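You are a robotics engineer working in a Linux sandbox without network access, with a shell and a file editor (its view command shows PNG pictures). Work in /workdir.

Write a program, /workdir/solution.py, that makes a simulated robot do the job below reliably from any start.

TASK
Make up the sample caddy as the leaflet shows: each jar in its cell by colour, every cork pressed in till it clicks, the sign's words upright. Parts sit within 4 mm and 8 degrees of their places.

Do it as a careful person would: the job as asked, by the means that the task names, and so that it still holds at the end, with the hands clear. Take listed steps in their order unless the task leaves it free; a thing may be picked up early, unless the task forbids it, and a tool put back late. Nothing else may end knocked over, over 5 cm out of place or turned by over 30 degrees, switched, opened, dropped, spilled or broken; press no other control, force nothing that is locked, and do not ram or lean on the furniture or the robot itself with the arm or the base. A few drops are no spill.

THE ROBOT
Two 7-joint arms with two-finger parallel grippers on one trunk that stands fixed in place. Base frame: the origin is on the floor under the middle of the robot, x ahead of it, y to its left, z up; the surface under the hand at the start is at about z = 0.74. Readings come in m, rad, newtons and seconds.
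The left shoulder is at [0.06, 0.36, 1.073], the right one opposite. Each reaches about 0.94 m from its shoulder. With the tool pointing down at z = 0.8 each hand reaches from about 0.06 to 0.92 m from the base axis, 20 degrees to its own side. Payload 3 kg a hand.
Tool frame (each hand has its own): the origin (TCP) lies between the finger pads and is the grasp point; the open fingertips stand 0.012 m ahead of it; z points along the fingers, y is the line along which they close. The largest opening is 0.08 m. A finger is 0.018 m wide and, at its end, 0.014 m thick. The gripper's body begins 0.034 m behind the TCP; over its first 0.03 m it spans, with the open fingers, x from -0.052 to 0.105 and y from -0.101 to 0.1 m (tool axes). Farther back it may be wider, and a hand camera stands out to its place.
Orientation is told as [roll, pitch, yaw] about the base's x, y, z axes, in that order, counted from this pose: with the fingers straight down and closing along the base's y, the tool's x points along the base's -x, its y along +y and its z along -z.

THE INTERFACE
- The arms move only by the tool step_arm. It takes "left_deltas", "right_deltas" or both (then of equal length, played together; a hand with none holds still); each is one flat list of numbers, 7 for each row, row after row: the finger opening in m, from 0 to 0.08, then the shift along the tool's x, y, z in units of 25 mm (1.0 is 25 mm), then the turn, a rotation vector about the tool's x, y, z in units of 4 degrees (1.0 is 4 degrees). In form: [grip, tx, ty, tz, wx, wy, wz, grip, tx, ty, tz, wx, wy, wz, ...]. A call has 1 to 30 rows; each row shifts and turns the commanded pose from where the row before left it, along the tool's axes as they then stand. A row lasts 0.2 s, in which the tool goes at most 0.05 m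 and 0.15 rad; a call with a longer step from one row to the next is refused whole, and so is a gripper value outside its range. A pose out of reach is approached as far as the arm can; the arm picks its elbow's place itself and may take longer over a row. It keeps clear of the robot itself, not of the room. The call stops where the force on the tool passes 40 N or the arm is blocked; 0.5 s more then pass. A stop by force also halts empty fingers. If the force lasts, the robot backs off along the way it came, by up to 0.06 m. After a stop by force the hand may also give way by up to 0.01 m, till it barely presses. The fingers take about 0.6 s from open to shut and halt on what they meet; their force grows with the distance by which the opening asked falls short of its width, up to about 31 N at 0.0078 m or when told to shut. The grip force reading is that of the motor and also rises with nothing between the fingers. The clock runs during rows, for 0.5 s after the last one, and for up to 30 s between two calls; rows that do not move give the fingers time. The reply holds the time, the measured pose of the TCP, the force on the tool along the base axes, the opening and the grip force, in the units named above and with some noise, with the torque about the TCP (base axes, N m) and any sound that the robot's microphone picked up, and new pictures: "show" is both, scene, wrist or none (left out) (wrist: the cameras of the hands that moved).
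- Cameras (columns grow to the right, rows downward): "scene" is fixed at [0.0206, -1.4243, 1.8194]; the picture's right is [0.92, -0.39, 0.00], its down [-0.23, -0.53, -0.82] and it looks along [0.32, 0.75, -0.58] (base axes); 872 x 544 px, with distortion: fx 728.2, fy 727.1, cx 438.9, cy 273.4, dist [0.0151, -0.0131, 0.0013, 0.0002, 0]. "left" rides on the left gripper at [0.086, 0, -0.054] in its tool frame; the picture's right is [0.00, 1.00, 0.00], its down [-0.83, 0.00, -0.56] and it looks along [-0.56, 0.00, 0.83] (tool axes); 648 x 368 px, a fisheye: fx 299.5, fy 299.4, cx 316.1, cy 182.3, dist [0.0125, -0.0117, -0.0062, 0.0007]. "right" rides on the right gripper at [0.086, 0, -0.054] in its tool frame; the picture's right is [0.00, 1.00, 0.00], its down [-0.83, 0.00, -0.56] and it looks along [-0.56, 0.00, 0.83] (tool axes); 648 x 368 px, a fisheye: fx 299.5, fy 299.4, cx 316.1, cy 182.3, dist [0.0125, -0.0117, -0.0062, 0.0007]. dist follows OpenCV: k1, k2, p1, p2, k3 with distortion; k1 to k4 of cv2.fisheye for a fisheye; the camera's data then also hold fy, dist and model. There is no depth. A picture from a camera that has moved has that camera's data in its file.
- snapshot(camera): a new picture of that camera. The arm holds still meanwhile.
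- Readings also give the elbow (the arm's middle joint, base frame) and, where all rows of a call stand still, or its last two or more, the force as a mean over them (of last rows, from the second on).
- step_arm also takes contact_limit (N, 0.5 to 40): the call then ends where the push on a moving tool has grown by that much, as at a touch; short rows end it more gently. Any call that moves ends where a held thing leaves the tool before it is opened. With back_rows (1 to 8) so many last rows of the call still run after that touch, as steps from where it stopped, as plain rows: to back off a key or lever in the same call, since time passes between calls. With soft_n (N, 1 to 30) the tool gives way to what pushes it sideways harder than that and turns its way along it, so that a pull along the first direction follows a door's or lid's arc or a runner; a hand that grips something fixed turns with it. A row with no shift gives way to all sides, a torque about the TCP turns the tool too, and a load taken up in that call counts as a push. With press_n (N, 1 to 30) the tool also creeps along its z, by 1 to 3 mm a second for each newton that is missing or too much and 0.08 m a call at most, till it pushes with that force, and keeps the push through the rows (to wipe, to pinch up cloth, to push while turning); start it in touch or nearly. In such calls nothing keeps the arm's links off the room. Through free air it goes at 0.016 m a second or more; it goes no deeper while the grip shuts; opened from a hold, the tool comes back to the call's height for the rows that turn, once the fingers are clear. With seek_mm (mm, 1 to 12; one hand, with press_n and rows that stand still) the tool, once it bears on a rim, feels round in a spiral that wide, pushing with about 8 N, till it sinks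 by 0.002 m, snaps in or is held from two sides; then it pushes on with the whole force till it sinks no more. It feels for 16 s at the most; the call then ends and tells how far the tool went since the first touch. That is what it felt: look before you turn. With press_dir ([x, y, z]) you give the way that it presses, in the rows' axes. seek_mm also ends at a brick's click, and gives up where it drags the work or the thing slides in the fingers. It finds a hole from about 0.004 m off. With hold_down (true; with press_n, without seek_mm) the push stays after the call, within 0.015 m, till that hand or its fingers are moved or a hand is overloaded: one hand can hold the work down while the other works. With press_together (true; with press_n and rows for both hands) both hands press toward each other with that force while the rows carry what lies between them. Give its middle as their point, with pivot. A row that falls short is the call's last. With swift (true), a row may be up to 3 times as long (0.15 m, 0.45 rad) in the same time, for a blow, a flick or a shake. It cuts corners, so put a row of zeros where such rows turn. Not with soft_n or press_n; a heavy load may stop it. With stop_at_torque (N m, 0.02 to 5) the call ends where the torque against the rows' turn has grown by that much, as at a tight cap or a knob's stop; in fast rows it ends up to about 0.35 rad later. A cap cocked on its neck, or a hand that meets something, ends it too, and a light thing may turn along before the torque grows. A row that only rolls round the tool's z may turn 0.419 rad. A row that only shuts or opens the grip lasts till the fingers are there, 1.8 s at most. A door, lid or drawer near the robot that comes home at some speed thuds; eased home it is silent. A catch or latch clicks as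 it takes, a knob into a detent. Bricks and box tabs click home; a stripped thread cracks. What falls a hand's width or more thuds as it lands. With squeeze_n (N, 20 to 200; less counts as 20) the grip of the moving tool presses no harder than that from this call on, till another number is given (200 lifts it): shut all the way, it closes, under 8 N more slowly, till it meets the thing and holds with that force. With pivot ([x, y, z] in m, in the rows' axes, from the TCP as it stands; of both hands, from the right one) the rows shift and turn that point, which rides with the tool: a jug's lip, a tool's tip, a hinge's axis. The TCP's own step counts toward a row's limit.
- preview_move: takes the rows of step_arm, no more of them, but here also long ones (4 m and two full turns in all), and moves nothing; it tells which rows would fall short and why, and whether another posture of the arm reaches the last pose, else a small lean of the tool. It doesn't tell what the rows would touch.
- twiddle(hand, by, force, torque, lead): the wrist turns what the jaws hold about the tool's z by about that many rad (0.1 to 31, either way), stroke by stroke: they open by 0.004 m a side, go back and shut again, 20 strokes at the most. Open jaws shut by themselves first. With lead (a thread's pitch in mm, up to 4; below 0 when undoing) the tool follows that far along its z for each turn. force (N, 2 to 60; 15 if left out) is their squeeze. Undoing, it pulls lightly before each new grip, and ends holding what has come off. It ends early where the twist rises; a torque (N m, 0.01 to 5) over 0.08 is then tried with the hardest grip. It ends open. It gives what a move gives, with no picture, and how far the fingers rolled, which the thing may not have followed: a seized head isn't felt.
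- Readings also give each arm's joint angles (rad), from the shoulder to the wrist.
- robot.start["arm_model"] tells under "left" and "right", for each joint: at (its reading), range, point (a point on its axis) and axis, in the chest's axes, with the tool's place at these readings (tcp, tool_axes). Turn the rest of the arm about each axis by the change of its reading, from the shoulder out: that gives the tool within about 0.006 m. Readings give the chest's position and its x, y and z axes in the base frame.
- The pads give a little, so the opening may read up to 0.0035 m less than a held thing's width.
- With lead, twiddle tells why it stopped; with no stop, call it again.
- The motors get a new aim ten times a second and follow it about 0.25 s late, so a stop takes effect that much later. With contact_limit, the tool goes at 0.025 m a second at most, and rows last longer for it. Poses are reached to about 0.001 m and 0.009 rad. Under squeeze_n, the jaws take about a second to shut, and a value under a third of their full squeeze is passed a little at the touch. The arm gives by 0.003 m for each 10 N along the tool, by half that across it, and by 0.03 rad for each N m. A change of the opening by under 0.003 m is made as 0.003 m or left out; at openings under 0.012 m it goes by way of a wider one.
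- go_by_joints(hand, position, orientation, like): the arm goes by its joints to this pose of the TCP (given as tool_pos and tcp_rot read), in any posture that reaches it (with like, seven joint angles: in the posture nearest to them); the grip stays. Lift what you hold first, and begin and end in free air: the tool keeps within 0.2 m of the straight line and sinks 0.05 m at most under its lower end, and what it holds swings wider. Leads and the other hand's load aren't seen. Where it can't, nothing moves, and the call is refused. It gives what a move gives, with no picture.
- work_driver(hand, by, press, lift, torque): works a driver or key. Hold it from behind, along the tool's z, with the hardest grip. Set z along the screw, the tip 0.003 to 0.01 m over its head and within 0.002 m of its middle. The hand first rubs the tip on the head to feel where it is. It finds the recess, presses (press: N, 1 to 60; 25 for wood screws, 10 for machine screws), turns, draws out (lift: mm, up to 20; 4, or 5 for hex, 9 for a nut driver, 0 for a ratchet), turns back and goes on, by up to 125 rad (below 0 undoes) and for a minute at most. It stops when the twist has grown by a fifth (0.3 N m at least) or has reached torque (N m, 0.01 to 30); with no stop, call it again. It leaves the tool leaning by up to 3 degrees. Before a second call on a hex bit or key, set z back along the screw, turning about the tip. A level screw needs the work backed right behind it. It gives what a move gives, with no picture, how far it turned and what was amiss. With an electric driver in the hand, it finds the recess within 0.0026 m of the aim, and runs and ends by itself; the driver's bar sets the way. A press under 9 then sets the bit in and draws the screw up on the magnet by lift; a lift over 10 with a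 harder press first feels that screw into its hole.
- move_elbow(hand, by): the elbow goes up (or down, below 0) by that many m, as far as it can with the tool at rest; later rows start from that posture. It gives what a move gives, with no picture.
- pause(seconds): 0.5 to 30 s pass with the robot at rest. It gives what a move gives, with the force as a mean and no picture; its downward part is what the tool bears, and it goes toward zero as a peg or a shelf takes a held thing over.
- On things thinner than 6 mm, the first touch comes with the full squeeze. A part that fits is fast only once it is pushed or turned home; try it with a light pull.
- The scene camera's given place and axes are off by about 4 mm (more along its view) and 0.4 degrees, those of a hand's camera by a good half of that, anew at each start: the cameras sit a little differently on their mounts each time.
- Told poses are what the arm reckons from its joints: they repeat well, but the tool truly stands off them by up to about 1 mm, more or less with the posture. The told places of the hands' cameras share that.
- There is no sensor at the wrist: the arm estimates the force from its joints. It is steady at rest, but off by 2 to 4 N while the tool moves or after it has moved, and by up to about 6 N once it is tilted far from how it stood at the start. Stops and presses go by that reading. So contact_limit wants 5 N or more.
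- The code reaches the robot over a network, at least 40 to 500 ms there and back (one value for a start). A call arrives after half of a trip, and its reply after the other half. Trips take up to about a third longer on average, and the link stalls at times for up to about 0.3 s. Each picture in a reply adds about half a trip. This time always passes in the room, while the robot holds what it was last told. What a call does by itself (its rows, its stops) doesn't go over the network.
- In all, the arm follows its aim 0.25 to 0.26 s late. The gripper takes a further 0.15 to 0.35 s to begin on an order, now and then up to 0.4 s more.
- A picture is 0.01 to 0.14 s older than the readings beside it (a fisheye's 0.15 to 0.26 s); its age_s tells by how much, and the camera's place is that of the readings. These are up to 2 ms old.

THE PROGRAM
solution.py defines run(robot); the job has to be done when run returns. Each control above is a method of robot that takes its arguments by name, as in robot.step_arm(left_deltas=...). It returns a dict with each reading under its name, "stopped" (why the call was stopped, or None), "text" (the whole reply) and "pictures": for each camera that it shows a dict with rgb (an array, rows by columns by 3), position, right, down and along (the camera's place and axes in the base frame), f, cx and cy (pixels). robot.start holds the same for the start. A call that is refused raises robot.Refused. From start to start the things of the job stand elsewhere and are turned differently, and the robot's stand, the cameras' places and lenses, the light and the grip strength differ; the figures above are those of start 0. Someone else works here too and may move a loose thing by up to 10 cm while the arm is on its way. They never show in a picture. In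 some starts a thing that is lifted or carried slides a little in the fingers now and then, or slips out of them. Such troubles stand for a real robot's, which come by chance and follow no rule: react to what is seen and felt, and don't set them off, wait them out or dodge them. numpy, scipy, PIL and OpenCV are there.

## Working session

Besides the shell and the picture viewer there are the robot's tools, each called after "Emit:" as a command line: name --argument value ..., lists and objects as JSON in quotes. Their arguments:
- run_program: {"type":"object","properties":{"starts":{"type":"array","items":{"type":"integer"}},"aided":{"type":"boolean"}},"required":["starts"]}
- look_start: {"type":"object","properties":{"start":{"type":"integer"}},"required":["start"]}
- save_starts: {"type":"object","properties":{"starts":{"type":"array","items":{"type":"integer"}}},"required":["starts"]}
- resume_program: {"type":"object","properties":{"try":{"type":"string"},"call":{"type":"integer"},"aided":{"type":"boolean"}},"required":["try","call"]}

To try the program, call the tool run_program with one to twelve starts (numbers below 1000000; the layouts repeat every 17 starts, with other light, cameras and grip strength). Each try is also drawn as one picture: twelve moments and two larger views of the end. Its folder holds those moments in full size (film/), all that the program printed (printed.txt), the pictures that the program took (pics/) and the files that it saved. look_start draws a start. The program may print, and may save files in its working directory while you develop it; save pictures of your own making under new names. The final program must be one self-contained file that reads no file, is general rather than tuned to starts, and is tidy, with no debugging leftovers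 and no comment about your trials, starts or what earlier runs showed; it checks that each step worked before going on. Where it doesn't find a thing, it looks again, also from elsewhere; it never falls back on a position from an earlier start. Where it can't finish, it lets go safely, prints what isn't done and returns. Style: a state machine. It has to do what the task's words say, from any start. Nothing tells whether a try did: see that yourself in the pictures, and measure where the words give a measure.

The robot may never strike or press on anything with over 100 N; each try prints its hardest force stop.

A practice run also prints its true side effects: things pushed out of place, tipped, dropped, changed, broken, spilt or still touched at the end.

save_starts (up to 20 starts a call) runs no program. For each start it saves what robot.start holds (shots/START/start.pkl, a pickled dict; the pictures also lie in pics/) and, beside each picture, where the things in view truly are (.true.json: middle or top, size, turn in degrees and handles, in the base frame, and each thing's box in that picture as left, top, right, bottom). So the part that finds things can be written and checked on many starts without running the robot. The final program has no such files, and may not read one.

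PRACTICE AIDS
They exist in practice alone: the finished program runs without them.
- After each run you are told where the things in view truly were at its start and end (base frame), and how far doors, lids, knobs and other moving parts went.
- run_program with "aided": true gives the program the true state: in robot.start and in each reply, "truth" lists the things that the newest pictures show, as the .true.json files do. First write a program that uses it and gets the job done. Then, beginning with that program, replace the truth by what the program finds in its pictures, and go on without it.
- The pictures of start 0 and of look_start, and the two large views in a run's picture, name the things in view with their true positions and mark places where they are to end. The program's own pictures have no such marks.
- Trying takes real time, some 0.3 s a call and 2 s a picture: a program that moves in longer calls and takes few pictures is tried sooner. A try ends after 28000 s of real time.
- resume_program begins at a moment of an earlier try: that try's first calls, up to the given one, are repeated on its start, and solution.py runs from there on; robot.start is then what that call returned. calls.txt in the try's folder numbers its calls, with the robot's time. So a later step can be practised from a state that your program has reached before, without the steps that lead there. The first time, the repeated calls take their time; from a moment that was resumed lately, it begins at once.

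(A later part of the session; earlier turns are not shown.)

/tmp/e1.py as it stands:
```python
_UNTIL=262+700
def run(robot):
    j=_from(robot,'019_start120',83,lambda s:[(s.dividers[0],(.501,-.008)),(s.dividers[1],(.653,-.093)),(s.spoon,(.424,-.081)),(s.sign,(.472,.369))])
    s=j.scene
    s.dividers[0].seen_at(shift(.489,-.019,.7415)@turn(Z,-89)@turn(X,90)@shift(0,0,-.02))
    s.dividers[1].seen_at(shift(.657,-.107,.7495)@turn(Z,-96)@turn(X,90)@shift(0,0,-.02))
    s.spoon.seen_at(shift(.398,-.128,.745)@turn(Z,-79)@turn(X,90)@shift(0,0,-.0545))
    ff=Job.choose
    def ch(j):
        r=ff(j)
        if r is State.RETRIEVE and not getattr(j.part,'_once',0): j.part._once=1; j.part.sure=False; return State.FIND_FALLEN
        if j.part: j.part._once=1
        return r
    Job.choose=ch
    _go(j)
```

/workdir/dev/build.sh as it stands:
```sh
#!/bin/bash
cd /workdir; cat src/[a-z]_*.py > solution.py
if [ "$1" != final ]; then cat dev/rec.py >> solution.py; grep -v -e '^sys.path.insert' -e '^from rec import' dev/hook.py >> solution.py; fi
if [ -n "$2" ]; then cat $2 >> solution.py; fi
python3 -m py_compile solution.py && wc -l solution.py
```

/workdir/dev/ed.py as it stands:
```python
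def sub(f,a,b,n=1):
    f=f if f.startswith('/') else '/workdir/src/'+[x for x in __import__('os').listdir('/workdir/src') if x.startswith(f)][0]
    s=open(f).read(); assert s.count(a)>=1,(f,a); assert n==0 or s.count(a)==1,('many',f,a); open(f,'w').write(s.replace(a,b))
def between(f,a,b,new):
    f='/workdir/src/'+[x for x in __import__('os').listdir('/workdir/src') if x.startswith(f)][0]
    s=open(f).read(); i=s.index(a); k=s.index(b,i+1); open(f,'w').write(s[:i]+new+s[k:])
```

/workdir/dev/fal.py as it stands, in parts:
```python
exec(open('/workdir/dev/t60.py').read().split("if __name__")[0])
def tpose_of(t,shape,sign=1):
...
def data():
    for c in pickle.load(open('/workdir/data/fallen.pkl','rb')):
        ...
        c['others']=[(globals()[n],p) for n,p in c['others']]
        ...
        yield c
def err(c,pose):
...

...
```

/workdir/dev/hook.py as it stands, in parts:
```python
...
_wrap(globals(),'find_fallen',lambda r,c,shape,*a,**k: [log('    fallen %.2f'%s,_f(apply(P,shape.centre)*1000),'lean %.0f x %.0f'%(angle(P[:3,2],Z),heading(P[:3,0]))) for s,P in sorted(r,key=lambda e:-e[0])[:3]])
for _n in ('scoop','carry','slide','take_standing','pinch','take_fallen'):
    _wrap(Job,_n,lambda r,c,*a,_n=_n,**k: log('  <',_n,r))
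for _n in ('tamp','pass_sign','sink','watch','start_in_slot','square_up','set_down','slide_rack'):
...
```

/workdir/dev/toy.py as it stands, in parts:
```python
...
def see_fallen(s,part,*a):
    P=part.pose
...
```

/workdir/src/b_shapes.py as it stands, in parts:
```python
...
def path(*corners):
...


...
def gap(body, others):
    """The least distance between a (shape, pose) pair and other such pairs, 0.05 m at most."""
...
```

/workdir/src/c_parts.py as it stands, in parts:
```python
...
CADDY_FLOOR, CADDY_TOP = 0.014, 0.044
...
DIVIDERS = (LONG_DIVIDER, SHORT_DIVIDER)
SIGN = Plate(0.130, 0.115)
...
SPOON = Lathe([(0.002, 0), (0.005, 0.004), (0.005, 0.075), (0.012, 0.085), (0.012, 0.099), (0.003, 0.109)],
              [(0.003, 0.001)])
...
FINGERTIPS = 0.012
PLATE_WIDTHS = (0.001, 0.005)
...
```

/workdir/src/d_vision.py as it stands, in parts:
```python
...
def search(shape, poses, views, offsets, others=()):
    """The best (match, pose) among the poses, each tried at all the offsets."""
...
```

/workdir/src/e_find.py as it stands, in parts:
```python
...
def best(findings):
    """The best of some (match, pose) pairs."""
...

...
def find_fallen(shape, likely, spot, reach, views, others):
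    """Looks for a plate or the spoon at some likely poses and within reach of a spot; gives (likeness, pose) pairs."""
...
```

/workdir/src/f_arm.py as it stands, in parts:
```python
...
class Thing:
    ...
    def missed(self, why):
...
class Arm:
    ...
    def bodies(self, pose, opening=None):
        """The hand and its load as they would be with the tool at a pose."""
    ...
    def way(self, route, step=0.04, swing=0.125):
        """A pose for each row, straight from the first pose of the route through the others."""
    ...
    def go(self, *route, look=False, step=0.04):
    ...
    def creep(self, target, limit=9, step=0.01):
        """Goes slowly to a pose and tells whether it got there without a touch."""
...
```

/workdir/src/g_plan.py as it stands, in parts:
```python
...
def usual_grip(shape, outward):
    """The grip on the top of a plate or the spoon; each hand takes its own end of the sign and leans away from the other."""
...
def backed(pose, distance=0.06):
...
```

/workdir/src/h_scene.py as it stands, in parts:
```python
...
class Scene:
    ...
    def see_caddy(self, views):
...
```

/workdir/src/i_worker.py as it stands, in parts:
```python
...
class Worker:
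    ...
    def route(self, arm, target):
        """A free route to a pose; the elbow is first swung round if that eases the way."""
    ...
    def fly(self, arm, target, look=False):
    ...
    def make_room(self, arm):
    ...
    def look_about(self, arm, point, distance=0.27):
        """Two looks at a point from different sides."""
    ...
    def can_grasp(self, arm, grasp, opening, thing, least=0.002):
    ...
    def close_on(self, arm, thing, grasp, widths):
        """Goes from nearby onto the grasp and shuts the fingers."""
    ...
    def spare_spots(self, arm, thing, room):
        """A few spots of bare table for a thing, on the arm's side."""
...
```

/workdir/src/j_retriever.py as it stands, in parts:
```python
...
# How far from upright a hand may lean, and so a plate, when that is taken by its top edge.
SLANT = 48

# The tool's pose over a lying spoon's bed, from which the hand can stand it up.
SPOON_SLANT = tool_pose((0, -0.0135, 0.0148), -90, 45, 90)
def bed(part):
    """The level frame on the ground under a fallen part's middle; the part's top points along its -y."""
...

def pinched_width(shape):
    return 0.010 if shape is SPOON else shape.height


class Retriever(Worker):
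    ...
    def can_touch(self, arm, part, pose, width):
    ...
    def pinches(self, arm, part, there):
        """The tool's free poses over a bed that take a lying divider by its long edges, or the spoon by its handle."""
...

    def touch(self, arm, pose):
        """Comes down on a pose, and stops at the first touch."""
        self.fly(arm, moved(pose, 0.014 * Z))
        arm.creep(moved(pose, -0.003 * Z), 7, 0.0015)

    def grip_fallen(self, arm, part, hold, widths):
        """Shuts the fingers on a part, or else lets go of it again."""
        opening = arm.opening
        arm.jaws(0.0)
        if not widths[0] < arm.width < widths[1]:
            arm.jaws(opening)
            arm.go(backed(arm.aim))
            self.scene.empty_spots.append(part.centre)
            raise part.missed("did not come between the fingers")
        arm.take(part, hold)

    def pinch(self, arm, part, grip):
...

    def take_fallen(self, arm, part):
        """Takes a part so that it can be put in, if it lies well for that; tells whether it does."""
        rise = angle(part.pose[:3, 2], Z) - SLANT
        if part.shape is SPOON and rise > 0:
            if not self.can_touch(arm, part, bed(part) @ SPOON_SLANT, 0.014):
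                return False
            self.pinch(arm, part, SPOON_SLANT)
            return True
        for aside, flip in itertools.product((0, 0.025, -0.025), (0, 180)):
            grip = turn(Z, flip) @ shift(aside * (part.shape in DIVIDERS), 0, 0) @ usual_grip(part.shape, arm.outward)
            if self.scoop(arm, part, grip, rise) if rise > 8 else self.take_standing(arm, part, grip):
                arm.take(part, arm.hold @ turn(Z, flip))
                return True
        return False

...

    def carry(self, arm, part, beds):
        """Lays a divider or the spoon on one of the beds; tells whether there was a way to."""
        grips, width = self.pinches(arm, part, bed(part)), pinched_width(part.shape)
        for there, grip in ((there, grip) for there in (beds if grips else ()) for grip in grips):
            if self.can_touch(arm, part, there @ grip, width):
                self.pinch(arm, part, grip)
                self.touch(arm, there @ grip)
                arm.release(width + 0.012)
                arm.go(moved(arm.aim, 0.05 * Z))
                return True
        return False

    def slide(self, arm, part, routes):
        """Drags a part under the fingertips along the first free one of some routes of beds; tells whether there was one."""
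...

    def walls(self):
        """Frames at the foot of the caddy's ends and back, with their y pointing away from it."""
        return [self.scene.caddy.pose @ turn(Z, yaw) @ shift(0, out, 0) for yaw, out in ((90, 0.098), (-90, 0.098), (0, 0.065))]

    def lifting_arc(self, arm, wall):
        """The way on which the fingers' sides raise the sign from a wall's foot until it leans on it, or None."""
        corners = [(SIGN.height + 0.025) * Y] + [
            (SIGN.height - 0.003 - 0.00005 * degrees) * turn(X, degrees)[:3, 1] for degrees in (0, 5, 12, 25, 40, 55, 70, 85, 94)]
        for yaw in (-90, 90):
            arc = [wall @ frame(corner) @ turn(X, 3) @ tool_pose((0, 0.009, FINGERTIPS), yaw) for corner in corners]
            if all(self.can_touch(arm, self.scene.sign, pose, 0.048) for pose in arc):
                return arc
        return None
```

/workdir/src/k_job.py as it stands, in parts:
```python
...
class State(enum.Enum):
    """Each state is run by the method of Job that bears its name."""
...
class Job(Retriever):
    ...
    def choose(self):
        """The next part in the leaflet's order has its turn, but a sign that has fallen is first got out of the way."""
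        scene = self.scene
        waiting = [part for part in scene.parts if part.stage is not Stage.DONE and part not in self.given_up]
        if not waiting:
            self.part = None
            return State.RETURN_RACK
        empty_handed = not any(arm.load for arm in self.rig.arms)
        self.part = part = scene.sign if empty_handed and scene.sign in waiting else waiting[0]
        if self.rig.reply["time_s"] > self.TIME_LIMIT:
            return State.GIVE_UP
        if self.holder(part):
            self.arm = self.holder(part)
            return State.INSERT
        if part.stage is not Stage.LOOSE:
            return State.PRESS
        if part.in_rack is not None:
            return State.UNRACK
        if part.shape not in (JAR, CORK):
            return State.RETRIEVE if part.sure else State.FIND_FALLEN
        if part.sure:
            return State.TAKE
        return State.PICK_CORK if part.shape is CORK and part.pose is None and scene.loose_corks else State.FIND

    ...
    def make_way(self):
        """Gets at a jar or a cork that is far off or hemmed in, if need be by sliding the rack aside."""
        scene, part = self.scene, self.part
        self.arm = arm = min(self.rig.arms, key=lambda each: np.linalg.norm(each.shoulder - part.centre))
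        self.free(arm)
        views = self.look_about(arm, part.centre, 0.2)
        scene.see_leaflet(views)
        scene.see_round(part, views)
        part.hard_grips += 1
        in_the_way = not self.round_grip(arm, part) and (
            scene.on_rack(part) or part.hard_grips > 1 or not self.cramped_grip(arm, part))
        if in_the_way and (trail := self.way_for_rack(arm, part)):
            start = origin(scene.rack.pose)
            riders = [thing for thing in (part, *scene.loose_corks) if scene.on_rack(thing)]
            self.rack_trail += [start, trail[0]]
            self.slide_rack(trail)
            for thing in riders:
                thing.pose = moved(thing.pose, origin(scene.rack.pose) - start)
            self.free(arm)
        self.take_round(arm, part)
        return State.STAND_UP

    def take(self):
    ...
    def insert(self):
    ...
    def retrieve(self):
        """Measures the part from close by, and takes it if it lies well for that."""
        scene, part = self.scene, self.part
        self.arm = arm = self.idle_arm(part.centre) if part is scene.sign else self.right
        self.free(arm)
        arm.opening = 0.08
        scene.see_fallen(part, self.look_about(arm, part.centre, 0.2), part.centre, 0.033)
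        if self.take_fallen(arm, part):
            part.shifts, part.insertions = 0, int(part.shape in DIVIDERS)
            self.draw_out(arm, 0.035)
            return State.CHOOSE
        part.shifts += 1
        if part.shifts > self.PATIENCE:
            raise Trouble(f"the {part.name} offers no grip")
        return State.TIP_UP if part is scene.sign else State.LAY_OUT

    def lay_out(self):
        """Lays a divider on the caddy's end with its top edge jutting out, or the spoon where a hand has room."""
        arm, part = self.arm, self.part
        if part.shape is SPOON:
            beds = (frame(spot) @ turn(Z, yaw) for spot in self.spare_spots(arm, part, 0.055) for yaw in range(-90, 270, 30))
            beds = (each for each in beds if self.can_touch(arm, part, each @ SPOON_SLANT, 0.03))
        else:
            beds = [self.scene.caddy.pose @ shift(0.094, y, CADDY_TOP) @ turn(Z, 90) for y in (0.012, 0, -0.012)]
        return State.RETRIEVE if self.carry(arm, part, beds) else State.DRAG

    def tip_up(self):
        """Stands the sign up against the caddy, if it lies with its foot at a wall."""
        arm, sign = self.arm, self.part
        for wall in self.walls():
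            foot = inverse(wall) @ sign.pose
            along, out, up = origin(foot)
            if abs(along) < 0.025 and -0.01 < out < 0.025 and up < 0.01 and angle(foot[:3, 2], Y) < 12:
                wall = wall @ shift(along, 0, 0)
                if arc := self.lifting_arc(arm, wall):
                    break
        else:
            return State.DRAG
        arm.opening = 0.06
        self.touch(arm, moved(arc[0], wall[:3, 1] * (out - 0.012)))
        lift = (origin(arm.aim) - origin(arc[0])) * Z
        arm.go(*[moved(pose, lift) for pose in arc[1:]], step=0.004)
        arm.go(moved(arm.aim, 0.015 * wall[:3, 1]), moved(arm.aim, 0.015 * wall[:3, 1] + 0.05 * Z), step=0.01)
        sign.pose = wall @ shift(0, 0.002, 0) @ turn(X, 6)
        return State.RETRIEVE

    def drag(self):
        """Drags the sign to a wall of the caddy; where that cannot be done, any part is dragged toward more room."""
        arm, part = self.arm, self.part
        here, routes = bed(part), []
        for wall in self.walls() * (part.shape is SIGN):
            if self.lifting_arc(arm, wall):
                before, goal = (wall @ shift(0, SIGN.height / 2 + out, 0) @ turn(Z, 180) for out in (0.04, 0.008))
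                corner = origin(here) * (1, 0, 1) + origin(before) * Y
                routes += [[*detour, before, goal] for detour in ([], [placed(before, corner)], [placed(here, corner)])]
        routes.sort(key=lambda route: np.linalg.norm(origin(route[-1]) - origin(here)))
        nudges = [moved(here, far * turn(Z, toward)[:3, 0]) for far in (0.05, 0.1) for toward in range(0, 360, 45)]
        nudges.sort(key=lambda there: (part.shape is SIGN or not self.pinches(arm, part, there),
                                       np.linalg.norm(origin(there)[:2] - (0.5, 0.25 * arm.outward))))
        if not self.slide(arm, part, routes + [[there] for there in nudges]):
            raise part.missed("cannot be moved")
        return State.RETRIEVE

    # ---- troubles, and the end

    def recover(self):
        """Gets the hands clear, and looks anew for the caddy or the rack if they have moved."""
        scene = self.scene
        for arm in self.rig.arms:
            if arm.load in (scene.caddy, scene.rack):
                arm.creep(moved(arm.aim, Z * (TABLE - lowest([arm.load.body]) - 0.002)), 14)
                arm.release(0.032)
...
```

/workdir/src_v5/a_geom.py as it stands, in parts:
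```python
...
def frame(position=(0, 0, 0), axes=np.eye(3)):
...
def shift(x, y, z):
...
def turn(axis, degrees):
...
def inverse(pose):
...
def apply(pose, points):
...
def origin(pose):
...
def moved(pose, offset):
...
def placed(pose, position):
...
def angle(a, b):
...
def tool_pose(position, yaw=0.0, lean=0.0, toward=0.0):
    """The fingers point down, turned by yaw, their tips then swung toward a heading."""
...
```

```bash
cd /workdir; cat > dev/t76.py <<'EOF'
exec(open('/workdir/dev/fal.py').read())
k,n=map(int,sys.argv[2].split('/'))
for i,c in enumerate(data()):
    if i%n!=k or not re.search(sys.argv[1],c['run'][-3:]+c['name']): continue
    t0=time.process_time(); sh=c['shape']; s,p=best(find_fallen(sh,[],np.r_[c['spot'][:2],.76],.1,c['widev'],c['others'])); t1=time.process_time()
    if p is None: print(i,c['run'][-3:],c['name'][:5],'none',c['truth']['centre'],c['spot']); continue
    s2,p2=best(find_fallen(sh,[p],apply(p,sh.centre),.033,c['closev'],c['others']))
    print(i,c['run'][-3:],c['name'][:5],'%.2f'%s,err(c,p),'| %.2f'%s2,p2 is not None and err(c,p2),'%.0fs+%.0f'%(t1-t0,time.process_time()-t1),flush=True)
EOF
(python3 dev/t76.py . 0/2 > /tmp/a0.txt 2>&1 &  python3 dev/t76.py . 1/2 > /tmp/a1.txt 2>&1; wait) & 
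cat > /tmp/ed2.py <<'EOF'
import sys; sys.path.insert(0,'/workdir/dev')
from ed import *
between('j_','    def touch(','    def grip_fallen','''    def touch(self, arm, pose):
        """Comes down on a pose till it touches, and rests there without pressing."""
        self.fly(arm, moved(pose, 0.014 * Z))
        arm.creep(moved(pose, -0.003 * Z), 7, 0.0015)
        arm.go(placed(arm.aim, origin(arm.pose)))

''')
between('j_','    def take_fallen(','    def carry(','''    def top_grip(self, arm, part, pose):
        """A free (grip, flip) on the top of a part at a pose, or None; a plate that leans too far has to be scooped."""
        for aside, flip in itertools.product((0, 0.025, -0.025), (0, 180)):
            grip = turn(Z, flip) @ shift(aside * (part.shape in DIVIDERS), 0, 0) @ usual_grip(part.shape, arm.outward)
            if (self.can_grasp(arm, scooping(part.shape, pose, grip, 0), SCOOP_OPENING, part, 0.001) if rise(pose) > 8
                    else self.can_grasp(arm, pose @ grip, 0.024, part)):
                return grip, flip
        return None

    def take_fallen(self, arm, part):
        """Takes a part so that it can be put in, if it lies well for that; tells whether it does."""
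        if part.shape is SPOON and rise(part.pose) > 0:
            if self.can_touch(arm, part, bed(part) @ SPOON_SLANT, 0.014):
                self.pinch(arm, part, SPOON_SLANT)
        elif found := self.top_grip(arm, part, part.pose):
            grip, flip = found
            (self.scoop if rise(part.pose) > 8 else self.take_standing)(arm, part, grip)
            arm.take(part, arm.hold @ turn(Z, flip))
        return arm.load is part

    def take_standing(self, arm, part, grip):
        arm.opening = 0.024
        self.fly(arm, backed(part.pose @ grip))
        self.close_on(arm, part, part.pose @ grip, (0.001, 0.013))

    def scoop(self, arm, part, grip):
        """Gets a finger under a plate's free top edge, and lifts that as the fingers shut."""
        under, arm.opening = scooping(part.shape, part.pose, grip, 0), SCOOP_OPENING
        self.fly(arm, backed(under))
        arm.go(backed(under, 0.025))
        if not arm.creep(under):
            raise part.missed("has no room for a finger under it")
        lift = rise(part.pose) - math.degrees(0.35 * SCOOP_OPENING / part.shape.height)
        arm.go(scooping(part.shape, part.pose, grip, max(0, lift)), step=0.01)
        self.grip_fallen(arm, part, inverse(grip), PLATE_WIDTHS)

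''')
sub('j_','''def pinched_width(shape):''','''def rise(pose):
    """By how much a fallen part has to be raised before a hand can hold it by its top."""
    return angle(pose[:3, 2], Z) - SLANT


def scooping(plate, pose, grip, degrees):
    """The tool's pose with a finger under a lying plate's top edge, once that has been raised by some degrees."""
    top, raised = (0, 0, plate.height), pose @ turn(X, -rise(pose))
    edge = apply(pose @ turn(X, -degrees), top) - apply(raised, top)
    return moved(raised @ grip, edge + raised[:3, 1] * (SCOOP_OPENING / 2 - (0.0015 if degrees else 0.0045)))


def pinched_width(shape):''')
sub('j_','''SLANT = 48
''','''SLANT = 48
SCOOP_OPENING = 0.05
''')
between('j_','    def walls(','\n\n# ---' if False else '    def lifting_arc','''    def walls(self):
        """Frames at the foot of the caddy's ends and back, with their y pointing away from it."""
        return [self.scene.caddy.pose @ turn(Z, yaw) @ shift(0, out, 0)
                for yaw, out in ((-90, 0.098), (0, 0.065), (90, 0.098))]

    def ledges(self, arm, part):
        """Beds on the caddy's walls on which a divider's top edge juts out so that a hand can scoop it."""
        lying = shift(0, part.shape.height / 2, 0.0015) @ turn(X, 90)
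        others = self.scene.bodies(part, self.scene.caddy)
        for wall, along in itertools.product(self.walls(), (0, 0.015, -0.015, 0.03, -0.03)):
            ledge = wall @ shift(along, -0.004, CADDY_TOP) @ turn(Z, 180)
            if gap((part.shape, ledge @ lying), others) > 0.002 and self.top_grip(arm, part, ledge @ lying):
                yield ledge

''')
s=open('/workdir/src/j_retriever.py').read(); s=s[:s.index('    def lifting_arc')]+'''    def lifting_arc(self, wall):
        """An arm, and the way on which its fingers' sides raise the sign from a wall's foot till it leans on it; or None."""
        corners = [(SIGN.height + 0.025) * Y] + [(SIGN.height - 0.003 - 0.00005 * degrees) * turn(X, degrees)[:3, 1]
                                                 for degrees in (0, 5, 12, 25, 40, 55, 70, 85, 94)]
        arms = sorted(self.rig.arms, key=lambda arm: np.linalg.norm(arm.shoulder - origin(wall)))
        for arm, yaw in itertools.product(arms, (-90, 90)):
            arc = [wall @ frame(corner) @ turn(X, 3) @ tool_pose((0, 0.009, FINGERTIPS), yaw) for corner in corners]
            if all(self.can_touch(arm, self.scene.sign, pose, 0.048) for pose in arc):
                return arm, arc
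        return None


'''
open('/workdir/src/j_retriever.py','w').write(s)
between('k_','    def lay_out(','    # ---- troubles, and','''    def lay_out(self):
        """Lays a divider on the caddy with its top edge jutting out, or the spoon where a hand has room."""
        arm, part = self.arm, self.part
        if part.shape is SPOON:
            beds = (frame(spot) @ turn(Z, yaw) for spot in self.spare_spots(arm, part, 0.055) for yaw in range(-90, 270, 30))
            beds = (each for each in beds if self.can_touch(arm, part, each @ SPOON_SLANT, 0.03))
        else:
            beds = self.ledges(arm, part)
        return State.RETRIEVE if self.carry(arm, part, beds) else State.DRAG

    def tip_up(self):
        """Stands the sign up against the caddy, if it lies with its foot at a wall."""
        sign = self.part
        for wall in self.walls():
            foot = inverse(wall) @ sign.pose
            along, out, up = origin(foot)
            if abs(along) < 0.025 and -0.01 < out < 0.025 and up < 0.01 and angle(foot[:3, 2], Y) < 12:
                wall = wall @ shift(along, 0, 0)
                if found := self.lifting_arc(wall):
                    break
        else:
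            return State.DRAG
        arm, arc = found
        self.make_room(arm)
        arm.opening = 0.06
        self.touch(arm, moved(arc[0], wall[:3, 1] * (out - 0.012)))
        lift = (origin(arm.aim) - origin(arc[0])) * Z
        for pose in arc[1:]:
            arm.go(moved(pose, lift), step=0.004)
        arm.go(moved(arm.aim, 0.015 * wall[:3, 1]), moved(arm.aim, 0.015 * wall[:3, 1] + 0.05 * Z), step=0.01)
        sign.pose = wall @ shift(0, 0.002, 0) @ turn(X, 5)
        return State.RETRIEVE

    def drag(self):
        """Drags the sign to a wall of the caddy; where that cannot be done, any part is dragged toward more room."""
        arm, part = self.arm, self.part
        here, routes = bed(part), []
        for wall in self.walls() * (part.shape is SIGN):
            if self.lifting_arc(wall):
                before, goal = (wall @ shift(0, SIGN.height / 2 + out, 0) @ turn(Z, 180) for out in (0.04, 0.004))
                corner = origin(here) * (1, 0, 1) + origin(before) * Y
                routes += [[*detour, before, goal] for detour in ([], [placed(before, corner)], [placed(here, corner)])]
        routes.sort(key=lambda route: np.linalg.norm(origin(route[-1]) - origin(here)))
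        nudges = [moved(here, far * turn(Z, toward)[:3, 0]) for far in (0.05, 0.1) for toward in range(0, 360, 45)]
        nudges.sort(key=lambda there: (part.shape is SIGN or not self.pinches(arm, part, there),
                                       np.linalg.norm(origin(there)[:2] - (0.5, 0.25 * arm.outward))))
        if not self.slide(arm, part, routes + [[there] for there in nudges if origin(there)[0] > 0.33]):
            raise part.missed("cannot be moved")
        return State.RETRIEVE

''')
sub('k_','''        scene.see_fallen(part, self.look_about(arm, part.centre, 0.2), part.centre, 0.033)
''','''        views = self.look_about(arm, part.centre, 0.2)
        if np.linalg.norm(part.centre - scene.caddy.centre) < 0.2:
            scene.see_caddy(views)
        scene.see_fallen(part, views, part.centre, 0.033)
''')
sub('k_','''        empty_handed = not any(arm.load for arm in self.rig.arms)
        self.part = part = scene.sign if empty_handed and scene.sign in waiting else waiting[0]
''','''        fallen = scene.sign in waiting and not any(arm.load for arm in self.rig.arms)
        self.part = part = scene.sign if fallen and self.troubles[State.CHOOSE, scene.sign] < 3 else waiting[0]
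''')
sub('k_','"""The next part in the leaflet\'s order has its turn, but a sign that has fallen is first got out of the way."""','"""The next part in the leaflet\'s order has its turn; a sign that has fallen is first picked up, if it can be."""')
EOF
sleep 20; python3 /tmp/ed2.py; sed -i "s/'scoop','carry','slide','take_standing','pinch','take_fallen'/'scoop','carry','slide','take_standing','pinch','take_fallen','top_grip'/" dev/hook.py; sed -i "s/log('  <',_n,r))$/log('  <',_n,r if _n!='top_grip' else r and r[1]))/" dev/hook.py; grep -n "top_grip" dev/hook.py; wait; sort -n /tmp/a0.txt /tmp/a1.txt
```

```text
55:for _n in ('scoop','carry','slide','take_standing','pinch','take_fallen','top_grip'):
56:    _wrap(Job,_n,lambda r,c,*a,_n=_n,**k: log('  <',_n,r if _n!='top_grip' else r and r[1]))
0 120 long  0.96 d [ -0.5   0.9   0.5] tilt  90/ 90 yaw -0.6 top>-180 | 1.06 d [ -0.5   1.1   0.5] tilt  90/ 90 yaw -0.6 top>-180 13s+3
1 120 first 1.12 d [  0.1   1.2   0.5] tilt  90/ 90 yaw  0.1 top> 174 | 1.25 d [  0.1   1.6   0.5] tilt  90/ 90 yaw  0.1 top> 174 11s+2
2 120 spoon 0.95 d [  0.7   1.1   0.0] tilt  90/ 90 yaw -0.3 top>-169 | 1.07 d [  0.7   1.3   0.0] tilt  90/ 90 yaw  0.0 top>-169 9s+1
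3 120 sign 0.93 d [  0.8  -1.0   0.5] tilt  90/ 90 yaw -0.2 top>-150 | 0.99 d [ -3.4  -1.4   2.0] tilt  93/ 90 yaw  0.1 top>-150 13s+3
4 121 secon 0.52 d [ 42.1 -19.0  -3.9] tilt  30/  4 yaw -17.9 top> 162 | 0.60 d [  9.5   1.1  -2.7] tilt  20/  4 yaw  2.0 top>-178 29s+6
5 121 spoon 0.71 d [ -4.4   0.2   0.0] tilt  90/ 90 yaw -1.7 top> -24 | 0.88 d [ -2.7   1.1   0.0] tilt  90/ 90 yaw -4.8 top> -27 9s+2
6 121 sign 0.64 d [  7.4   2.8   0.5] tilt  90/ 90 yaw  5.3 top>-145 | 0.92 d [ -3.6   1.5   1.9] tilt  93/ 90 yaw  0.3 top>-150 13s+3
7 122 long  1.10 d [  0.2  -1.4   0.2] tilt  91/ 90 yaw -0.4 top> 173 | 1.27 d [ -0.3  -1.4   0.2] tilt  91/ 90 yaw -0.5 top> 173 10s+3
8 122 first 1.05 d [  0.2  -1.6   0.7] tilt  91/ 93 yaw  0.2 top> 146 | 1.19 d [  0.2  -1.4   0.7] tilt  91/ 93 yaw  0.3 top> 146 10s+2
9 122 spoon 0.62 d [ -0.1  -2.9   0.0] tilt  90/ 90 yaw  0.1 top> 152 | 0.81 d [ -0.0  -2.6   0.0] tilt  90/ 90 yaw -1.6 top> 150 9s+2
10 122 sign 0.61 d [  8.5   2.6   0.5] tilt  90/ 90 yaw  5.8 top>-144 | 0.91 d [ -0.3   1.1   0.5] tilt  90/ 90 yaw  2.6 top>-147 13s+3
11 123 long  1.08 d [  1.9   1.4   0.5] tilt  90/ 90 yaw -0.2 top>-161 | 1.21 d [  1.9   1.4   0.5] tilt  90/ 90 yaw -0.4 top>-161 12s+3
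12 123 first 1.04 d [  3.4   1.0  -2.5] tilt  90/ 90 yaw -1.2 top> 170 | 1.14 d [  1.5   1.2   1.7] tilt  90/ 90 yaw -0.4 top> 171 10s+2
13 123 spoon 0.65 d [  1.3   0.3   0.0] tilt  90/ 90 yaw -3.1 top> 146 | 0.79 d [  1.3  -0.0   0.0] tilt  90/ 90 yaw -3.9 top> 145 10s+2
14 123 sign 0.70 d [ -2.0  -3.5   8.5] tilt  90/ 90 yaw  2.3 top>-148 | 0.98 d [ -0.9  -0.7   0.5] tilt  90/ 90 yaw  0.1 top>-150 12s+3
15 124 sign 0.67 d [ 14.0   3.8 -29.9] tilt  91/ 90 yaw -0.3 top> 180 | 0.67 d [ 24.2   4.9 -29.9] tilt  91/ 90 yaw -0.1 top> 180 13s+2
16 124 spoon 0.62 d [  0.7  -1.7   0.0] tilt  90/ 90 yaw -2.0 top> 136 | 0.70 d [  0.5  -1.8   0.0] tilt  90/ 90 yaw -2.6 top> 135 9s+2
17 126 long  0.58 d [ 29.4 -11.9  -0.9] tilt  30/ 32 yaw 21.9 top>-157 | 0.52 d [ 38.0   6.0  -2.7] tilt  40/ 32 yaw 15.1 top>-164 34s+7
18 126 first 1.04 d [ -0.4  -1.9   3.5] tilt  90/ 97 yaw  0.5 top> 109 | 1.14 d [ -0.1  -1.5   1.8] tilt  97/ 97 yaw -0.2 top> 109 9s+2
19 126 spoon 0.75 d [ 71.3 -48.7  25.9] tilt  42/ 90 yaw 20.8 top> 180 | 0.60 d [ 77.1 -33.2  13.0] tilt  90/ 90 yaw -73.5 top>  86 27s+5
20 126 sign 0.81 d [ -7.6  -4.1   0.5] tilt  90/ 90 yaw  2.0 top>  32 | 0.69 d [ -8.4  -4.2   0.6] tilt  89/ 90 yaw  0.6 top>  31 13s+3
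21 128 long  1.00 d [  0.8  -0.5   0.5] tilt  90/ 90 yaw -0.2 top> 180 | 1.09 d [  0.5  -0.6   0.5] tilt  90/ 90 yaw -0.2 top> 180 13s+3
22 128 secon 0.72 d [  5.6  -0.2   0.5] tilt  90/ 90 yaw  4.0 top>   5 | 0.80 d [  8.3  -0.5   0.5] tilt  90/ 90 yaw -0.1 top>   1 11s+2
23 128 spoon 0.64 d [  1.5  -0.9   0.0] tilt  90/ 90 yaw -2.1 top> 162 | 0.72 d [  1.1   3.8   0.0] tilt  90/ 90 yaw  2.4 top> 166 9s+2
24 130 sign 1.07 d [  0.5   1.3   1.6] tilt  90/ 90 yaw -0.1 top> 177 | 1.22 d [  0.6   1.4   1.6] tilt  90/ 90 yaw  0.1 top> 177 14s+3
25 130 spoon 0.74 d [ -1.0   1.8   0.0] tilt  90/ 90 yaw  1.9 top> 152 | 0.87 d [  1.2   3.5   0.0] tilt  90/ 90 yaw  4.1 top> 154 9s+2
26 131 sign 1.14 d [ -0.5  -0.8   0.5] tilt  90/ 90 yaw -0.2 top> 180 | 1.22 d [ -0.3  -0.7   0.5] tilt  90/ 90 yaw -0.3 top> 180 13s+4
27 131 spoon 0.64 d [-59.9 -116.8   0.0] tilt  90/ 90 yaw -68.4 top>  81 | 0.56 d [-59.8 -102.0  16.3] tilt  70/ 90 yaw -67.3 top>  82 9s+2
28 133 sign 1.11 d [  0.9  -0.9   0.5] tilt  90/ 90 yaw -0.3 top> 178 | 1.18 d [  1.1  -0.9   0.5] tilt  90/ 90 yaw -0.2 top> 178 14s+3
29 133 spoon 0.63 d [ -0.1  -1.4   0.0] tilt  90/ 90 yaw  2.5 top> 151 | 0.77 d [  0.3  -1.1   0.0] tilt  90/ 90 yaw  1.3 top> 149 9s+2
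30 135 sign 0.71 d [  0.2  -0.4  -1.0] tilt  40/ 40 yaw -0.5 top>-180 | 0.97 d [  0.3  -0.1  -1.0] tilt  40/ 40 yaw -0.7 top>-180 32s+1
31 135 spoon 0.89 d [  0.1  -0.7   0.0] tilt  90/ 90 yaw -0.8 top>-150 | 0.96 d [  0.1   0.1   0.0] tilt  90/ 90 yaw -0.6 top>-150 8s+2
32 _85 sign 0.75 d [ -0.2  -5.7   8.5] tilt  90/ 90 yaw  0.8 top>-149 | 0.95 d [  0.7  -1.1   0.5] tilt  90/ 90 yaw -0.8 top>-151 11s+3
33 _94 sign 0.86 d [  0.2  -1.8   0.5] tilt  90/ 90 yaw -0.2 top>  97 | 0.86 d [  0.1  -1.8   0.5] tilt  90/ 90 yaw -0.2 top>  97 11s+3
34 101 sign 0.72 d [  0.8   2.3   0.5] tilt  90/ 90 yaw  1.7 top>  92 | 0.84 d [  0.6   2.2   0.5] tilt  90/ 90 yaw  1.3 top>  91 10s+3
35 104 sign 0.52 d [ -1.7   1.9  15.7] tilt 100/ 90 yaw  1.9 top>  92 | 0.75 d [ -1.9   1.7  15.7] tilt 100/ 90 yaw  2.3 top>  92 33s+3
36 113 sign 0.72 d [ -0.1  -1.5   0.5] tilt  90/ 90 yaw  1.1 top> 113 | 0.82 d [  0.4  -1.4   0.5] tilt  90/ 90 yaw  1.0 top> 113 11s+2
37 106 sign 0.27 d [ 92.3 -179.7  42.5] tilt  49/ 90 yaw 74.1 top> 166 | 0.52 d [ 92.4 -180.0  42.5] tilt  49/ 90 yaw 74.1 top> 166 29s+4
```

```bash
cd /workdir/dev; (python3 t73.py 0 1 2 3 4 5 6 7 8 9 10 11 12 13 14 15 2>&1 | grep " OK \| FAIL \|skipped\|Error\|File" > /tmp/a0.txt & python3 t73.py 16 17 18 19 20 21 22 23 24 25 26 27 28 29 30 31 2>&1 | grep " OK \| FAIL \|skipped\|Error\|File" > /tmp/a1.txt; wait); cat /tmp/a0.txt /tmp/a1.txt | cut -c1-200
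```

```text
0 019_start120 long divider [0.489, -0.019, 0.741] -89.0 OK 4s lay_out drag lay_out drag lay_out drag lay_out insert
0 019_start120 long divider [0.489, -0.019, 0.741] 91.0 OK 4s lay_out drag lay_out drag lay_out drag lay_out insert
1 019_start120 first short divider [0.657, -0.107, 0.749] -96.0 OK 2s lay_out drag lay_out insert
1 019_start120 first short divider [0.657, -0.107, 0.749] 84.0 OK 2s lay_out drag lay_out insert
2 019_start120 spoon [0.398, -0.128, 0.745] -79.0 OK 2s lay_out drag lay_out insert
2 019_start120 spoon [0.398, -0.128, 0.745] 101.0 OK 1s lay_out drag insert
3 019_start120 sign [0.39, 0.388, 0.741] -60.0 OK 2s tip_up drag tip_up insert
3 019_start120 sign [0.39, 0.388, 0.741] 120.0 OK 2s tip_up drag tip_up insert
4 019_start121 second short divider [0.745, -0.172, 0.768] 4 skipped
5 019_start121 spoon [0.845, -0.291, 0.753] 68.0 OK 1s lay_out insert
5 019_start121 spoon [0.845, -0.291, 0.753] 248.0 OK 1s lay_out insert
6 019_start121 sign [0.389, 0.385, 0.741] -60.0 FAIL 3s tip_up drag tip_up !the right arm has no free way tip_up !the right arm has no free way tip_up !the right arm has no free way
6 019_start121 sign [0.389, 0.385, 0.741] 120.0 FAIL 5s tip_up drag tip_up drag tip_up drag tip_up !the right arm has no free way tip_up !the right arm has no free way tip_up !the right arm has no fre
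7 019_start122 long divider [0.596, -0.076, 0.759] -96.0 OK 1s lay_out insert
7 019_start122 long divider [0.596, -0.076, 0.759] 84.0 OK 1s lay_out insert
8 019_start122 first short divider [0.561, -0.09, 0.758] -124.0 OK 1s lay_out insert
8 019_start122 first short divider [0.561, -0.09, 0.758] 56.0 OK 1s lay_out insert
9 019_start122 spoon [0.647, -0.246, 0.753] -118.0 OK 1s insert
9 019_start122 spoon [0.647, -0.246, 0.753] 62.0 OK 1s insert
10 019_start122 sign [0.391, 0.38, 0.741] -60.0 OK 2s tip_up drag tip_up insert
10 019_start122 sign [0.391, 0.38, 0.741] 120.0 OK 2s tip_up drag tip_up insert
11 019_start123 long divider [0.636, -0.097, 0.749] -71.0 OK 1s lay_out insert
11 019_start123 long divider [0.636, -0.097, 0.749] 109.0 OK 1s lay_out insert
12 019_start123 first short divider [0.641, -0.145, 0.752] -99.0 FAIL 4s lay_out drag !the first short divider cannot be moved lay_out drag !the first short divider cannot be moved lay_out drag !the f
12 019_start123 first short divider [0.641, -0.145, 0.752] 81.0 OK 1s lay_out insert
13 019_start123 spoon [0.645, -0.251, 0.753] -121.0 OK 1s insert
13 019_start123 spoon [0.645, -0.251, 0.753] 59.0 OK 1s insert
14 019_start123 sign [0.392, 0.38, 0.741] -60.0 OK 2s tip_up drag tip_up insert
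14 019_start123 sign [0.392, 0.38, 0.741] 120.0 OK 2s tip_up drag tip_up insert
15 019_start124 sign [0.739, -0.193, 0.79] -90.0 FAIL 11s tip_up drag tip_up drag tip_up drag tip_up drag tip_up drag tip_up drag tip_up drag tip_up drag tip_up drag tip_up drag !the sign offers no gr
15 019_start124 sign [0.739, -0.193, 0.79] 90.0 FAIL 11s tip_up drag tip_up drag tip_up drag tip_up drag tip_up drag tip_up drag tip_up drag tip_up drag tip_up drag tip_up drag !the sign offers no gri
16 019_start124 spoon [0.677, -0.304, 0.753] -132.0 OK 2s lay_out drag insert
16 019_start124 spoon [0.677, -0.304, 0.753] 48.0 OK 1s lay_out insert
17 019_start126 long divider [0.753, -0.254, 0.765] 32 skipped
18 019_start126 first short divider [0.594, -0.147, 0.746] -161.0 OK 3s lay_out drag lay_out insert
18 019_start126 first short divider [0.594, -0.147, 0.746] 19.0 OK 3s lay_out drag lay_out insert
19 019_start126 spoon [0.748, -0.347, 0.765] 69.0 OK 1s lay_out insert
19 019_start126 spoon [0.748, -0.347, 0.765] 249.0 OK 1s insert
20 019_start126 sign [0.498, 0.449, 0.741] -60.0 OK 2s tip_up drag tip_up insert
20 019_start126 sign [0.498, 0.449, 0.741] 120.0 OK 2s tip_up drag tip_up insert
21 019_start128 long divider [0.488, -0.053, 0.741] -90.0 OK 1s lay_out insert
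21 019_start128 long divider [0.488, -0.053, 0.741] 90.0 OK 1s lay_out insert
22 019_start128 second short divider [0.726, -0.27, 0.761] -89.0 OK 1s lay_out insert
22 019_start128 second short divider [0.726, -0.27, 0.761] 91.0 OK 1s lay_out insert
23 019_start128 spoon [0.682, -0.388, 0.753] -106.0 OK 1s insert
23 019_start128 spoon [0.682, -0.388, 0.753] 74.0 OK 1s lay_out insert
24 019_start130 sign [0.573, -0.092, 0.747] -93.0 FAIL 7s tip_up drag !the sign cannot be moved tip_up drag !the sign cannot be moved tip_up drag !the sign cannot be moved
24 019_start130 sign [0.573, -0.092, 0.747] 87.0 FAIL 6s tip_up drag !the sign cannot be moved tip_up drag !the sign cannot be moved tip_up drag !the sign cannot be moved
25 019_start130 spoon [0.621, -0.247, 0.753] -120.0 OK 1s insert
25 019_start130 spoon [0.621, -0.247, 0.753] 60.0 OK 1s insert
26 019_start131 sign [0.609, -0.097, 0.749] -90.0 OK 2s tip_up drag tip_up insert
26 019_start131 sign [0.609, -0.097, 0.749] 90.0 OK 2s tip_up drag tip_up insert
27 019_start131 spoon [0.593, -0.195, 0.753] -121.0 OK 1s insert
27 019_start131 spoon [0.593, -0.195, 0.753] 59.0 OK 1s insert
28 019_start133 sign [0.562, -0.058, 0.749] -92.0 FAIL 9s tip_up drag tip_up drag tip_up drag tip_up drag tip_up drag tip_up drag tip_up drag tip_up drag tip_up drag tip_up drag !the sign offers no gr
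28 019_start133 sign [0.562, -0.058, 0.749] 88.0 FAIL 11s tip_up drag tip_up drag tip_up drag tip_up drag tip_up drag tip_up drag tip_up drag tip_up drag tip_up drag tip_up drag !the sign offers no gr
29 019_start133 spoon [0.633, -0.162, 0.753] -122.0 OK 1s insert
29 019_start133 spoon [0.633, -0.162, 0.753] 58.0 OK 1s insert
30 019_start135 sign [0.788, -0.163, 0.792] 40 skipped
31 019_start135 spoon [0.401, -0.133, 0.745] -59.0 OK 1s lay_out insert
31 019_start135 spoon [0.401, -0.133, 0.745] 121.0 OK 2s lay_out insert
```

```bash
cd /workdir; cat dev/x5.py /tmp/e1.py > /tmp/x.py; sed -i 's/_UNTIL=262+700/_UNTIL=262+900/' /tmp/x.py; bash dev/build.sh dev /tmp/x.py
```

```text
2682 solution.py
```

Emit:
resume_program --try "019_start120" --call 83 --aided true

```text
start 120: the program ran to its end; ended at 1105 s after 204 calls; force stops 7, the hardest at 40 N; side effects: none; picture: runs/027_start120/film.png
truly, at the start (base frame, m): sample caddy middle [0.742, 0.167, 0.762], turned -177.0 degrees; long divider middle [0.791, -0.122, 0.768], turned -90.0 degrees; short divider middle [0.746, -0.122, 0.768], turned -90.0 degrees; short divider middle [0.701, -0.122, 0.768], turned -90.0 degrees; sample jar middle [0.642, 0.433, 0.778], turned -96.0 degrees; sample jar middle [0.762, 0.548, 0.778], turned 139.0 degrees; sample jar middle [0.563, 0.452, 0.778], turned 89.0 degrees; sample jar middle [0.787, 0.329, 0.778], turned -117.0 degrees; sample jar middle [0.696, 0.297, 0.778], turned 158.0 degrees; sample jar middle [0.808, 0.435, 0.778], turned -173.0 degrees; sample spoon middle [0.786, -0.272, 0.802], turned -90.0 degrees; header sign middle [0.836, -0.122, 0.805], turned -90.0 degrees; cork stopper middle [0.525, 0.185, 0.751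], turned 129.0 degrees; cork stopper middle [0.795, 0.056, 0.751], turned 59.0 degrees; cork stopper middle [0.656, -0.35, 0.756], turned 171.0 degrees; cork stopper middle [0.654, 0.041, 0.751], turned 127.0 degrees
truly, at the end (base frame, m): sample caddy middle [0.401, 0.009, 0.762], turned -90.0 degrees; long divider middle [0.517, -0.192, 0.741], turned -89.0 degrees; short divider middle [0.393, 0.0, 0.774], turned -180.0 degrees; short divider middle [0.393, 0.049, 0.774], turned 0.0 degrees; sample jar middle [0.642, 0.433, 0.778], turned -96.0 degrees; sample jar middle [0.762, 0.548, 0.778], turned 139.0 degrees; sample jar middle [0.563, 0.452, 0.778], turned 89.0 degrees; sample jar middle [0.787, 0.329, 0.778], turned -117.0 degrees; sample jar middle [0.696, 0.297, 0.778], turned 158.0 degrees; sample jar middle [0.808, 0.435, 0.778], turned -173.0 degrees; sample spoon middle [0.4, -0.126, 0.745], turned -79.0 degrees; header sign middle [0.397, 0.165, 0.741], turned -180.0 degrees; cork stopper middle [0.525, 0.185, 0.751], turned 129.0 degrees; cork stopper middle [0.795, 0.056, 0.751], turned 59.0 degrees; cork stopper middle [0.656, -0.35, 0.756], turned 171.0 degrees; cork stopper middle [0.654, 0.041, 0.751], turned 127.0 degrees
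Not done: long divider, red jar, yellow jar, green jar, blue jar, orange jar, purple jar, cork of the red jar, cork of the yellow jar, cork of the green jar, cork of the blue jar, cork of the orange jar, cork of the purple jar, spoon, sign
```

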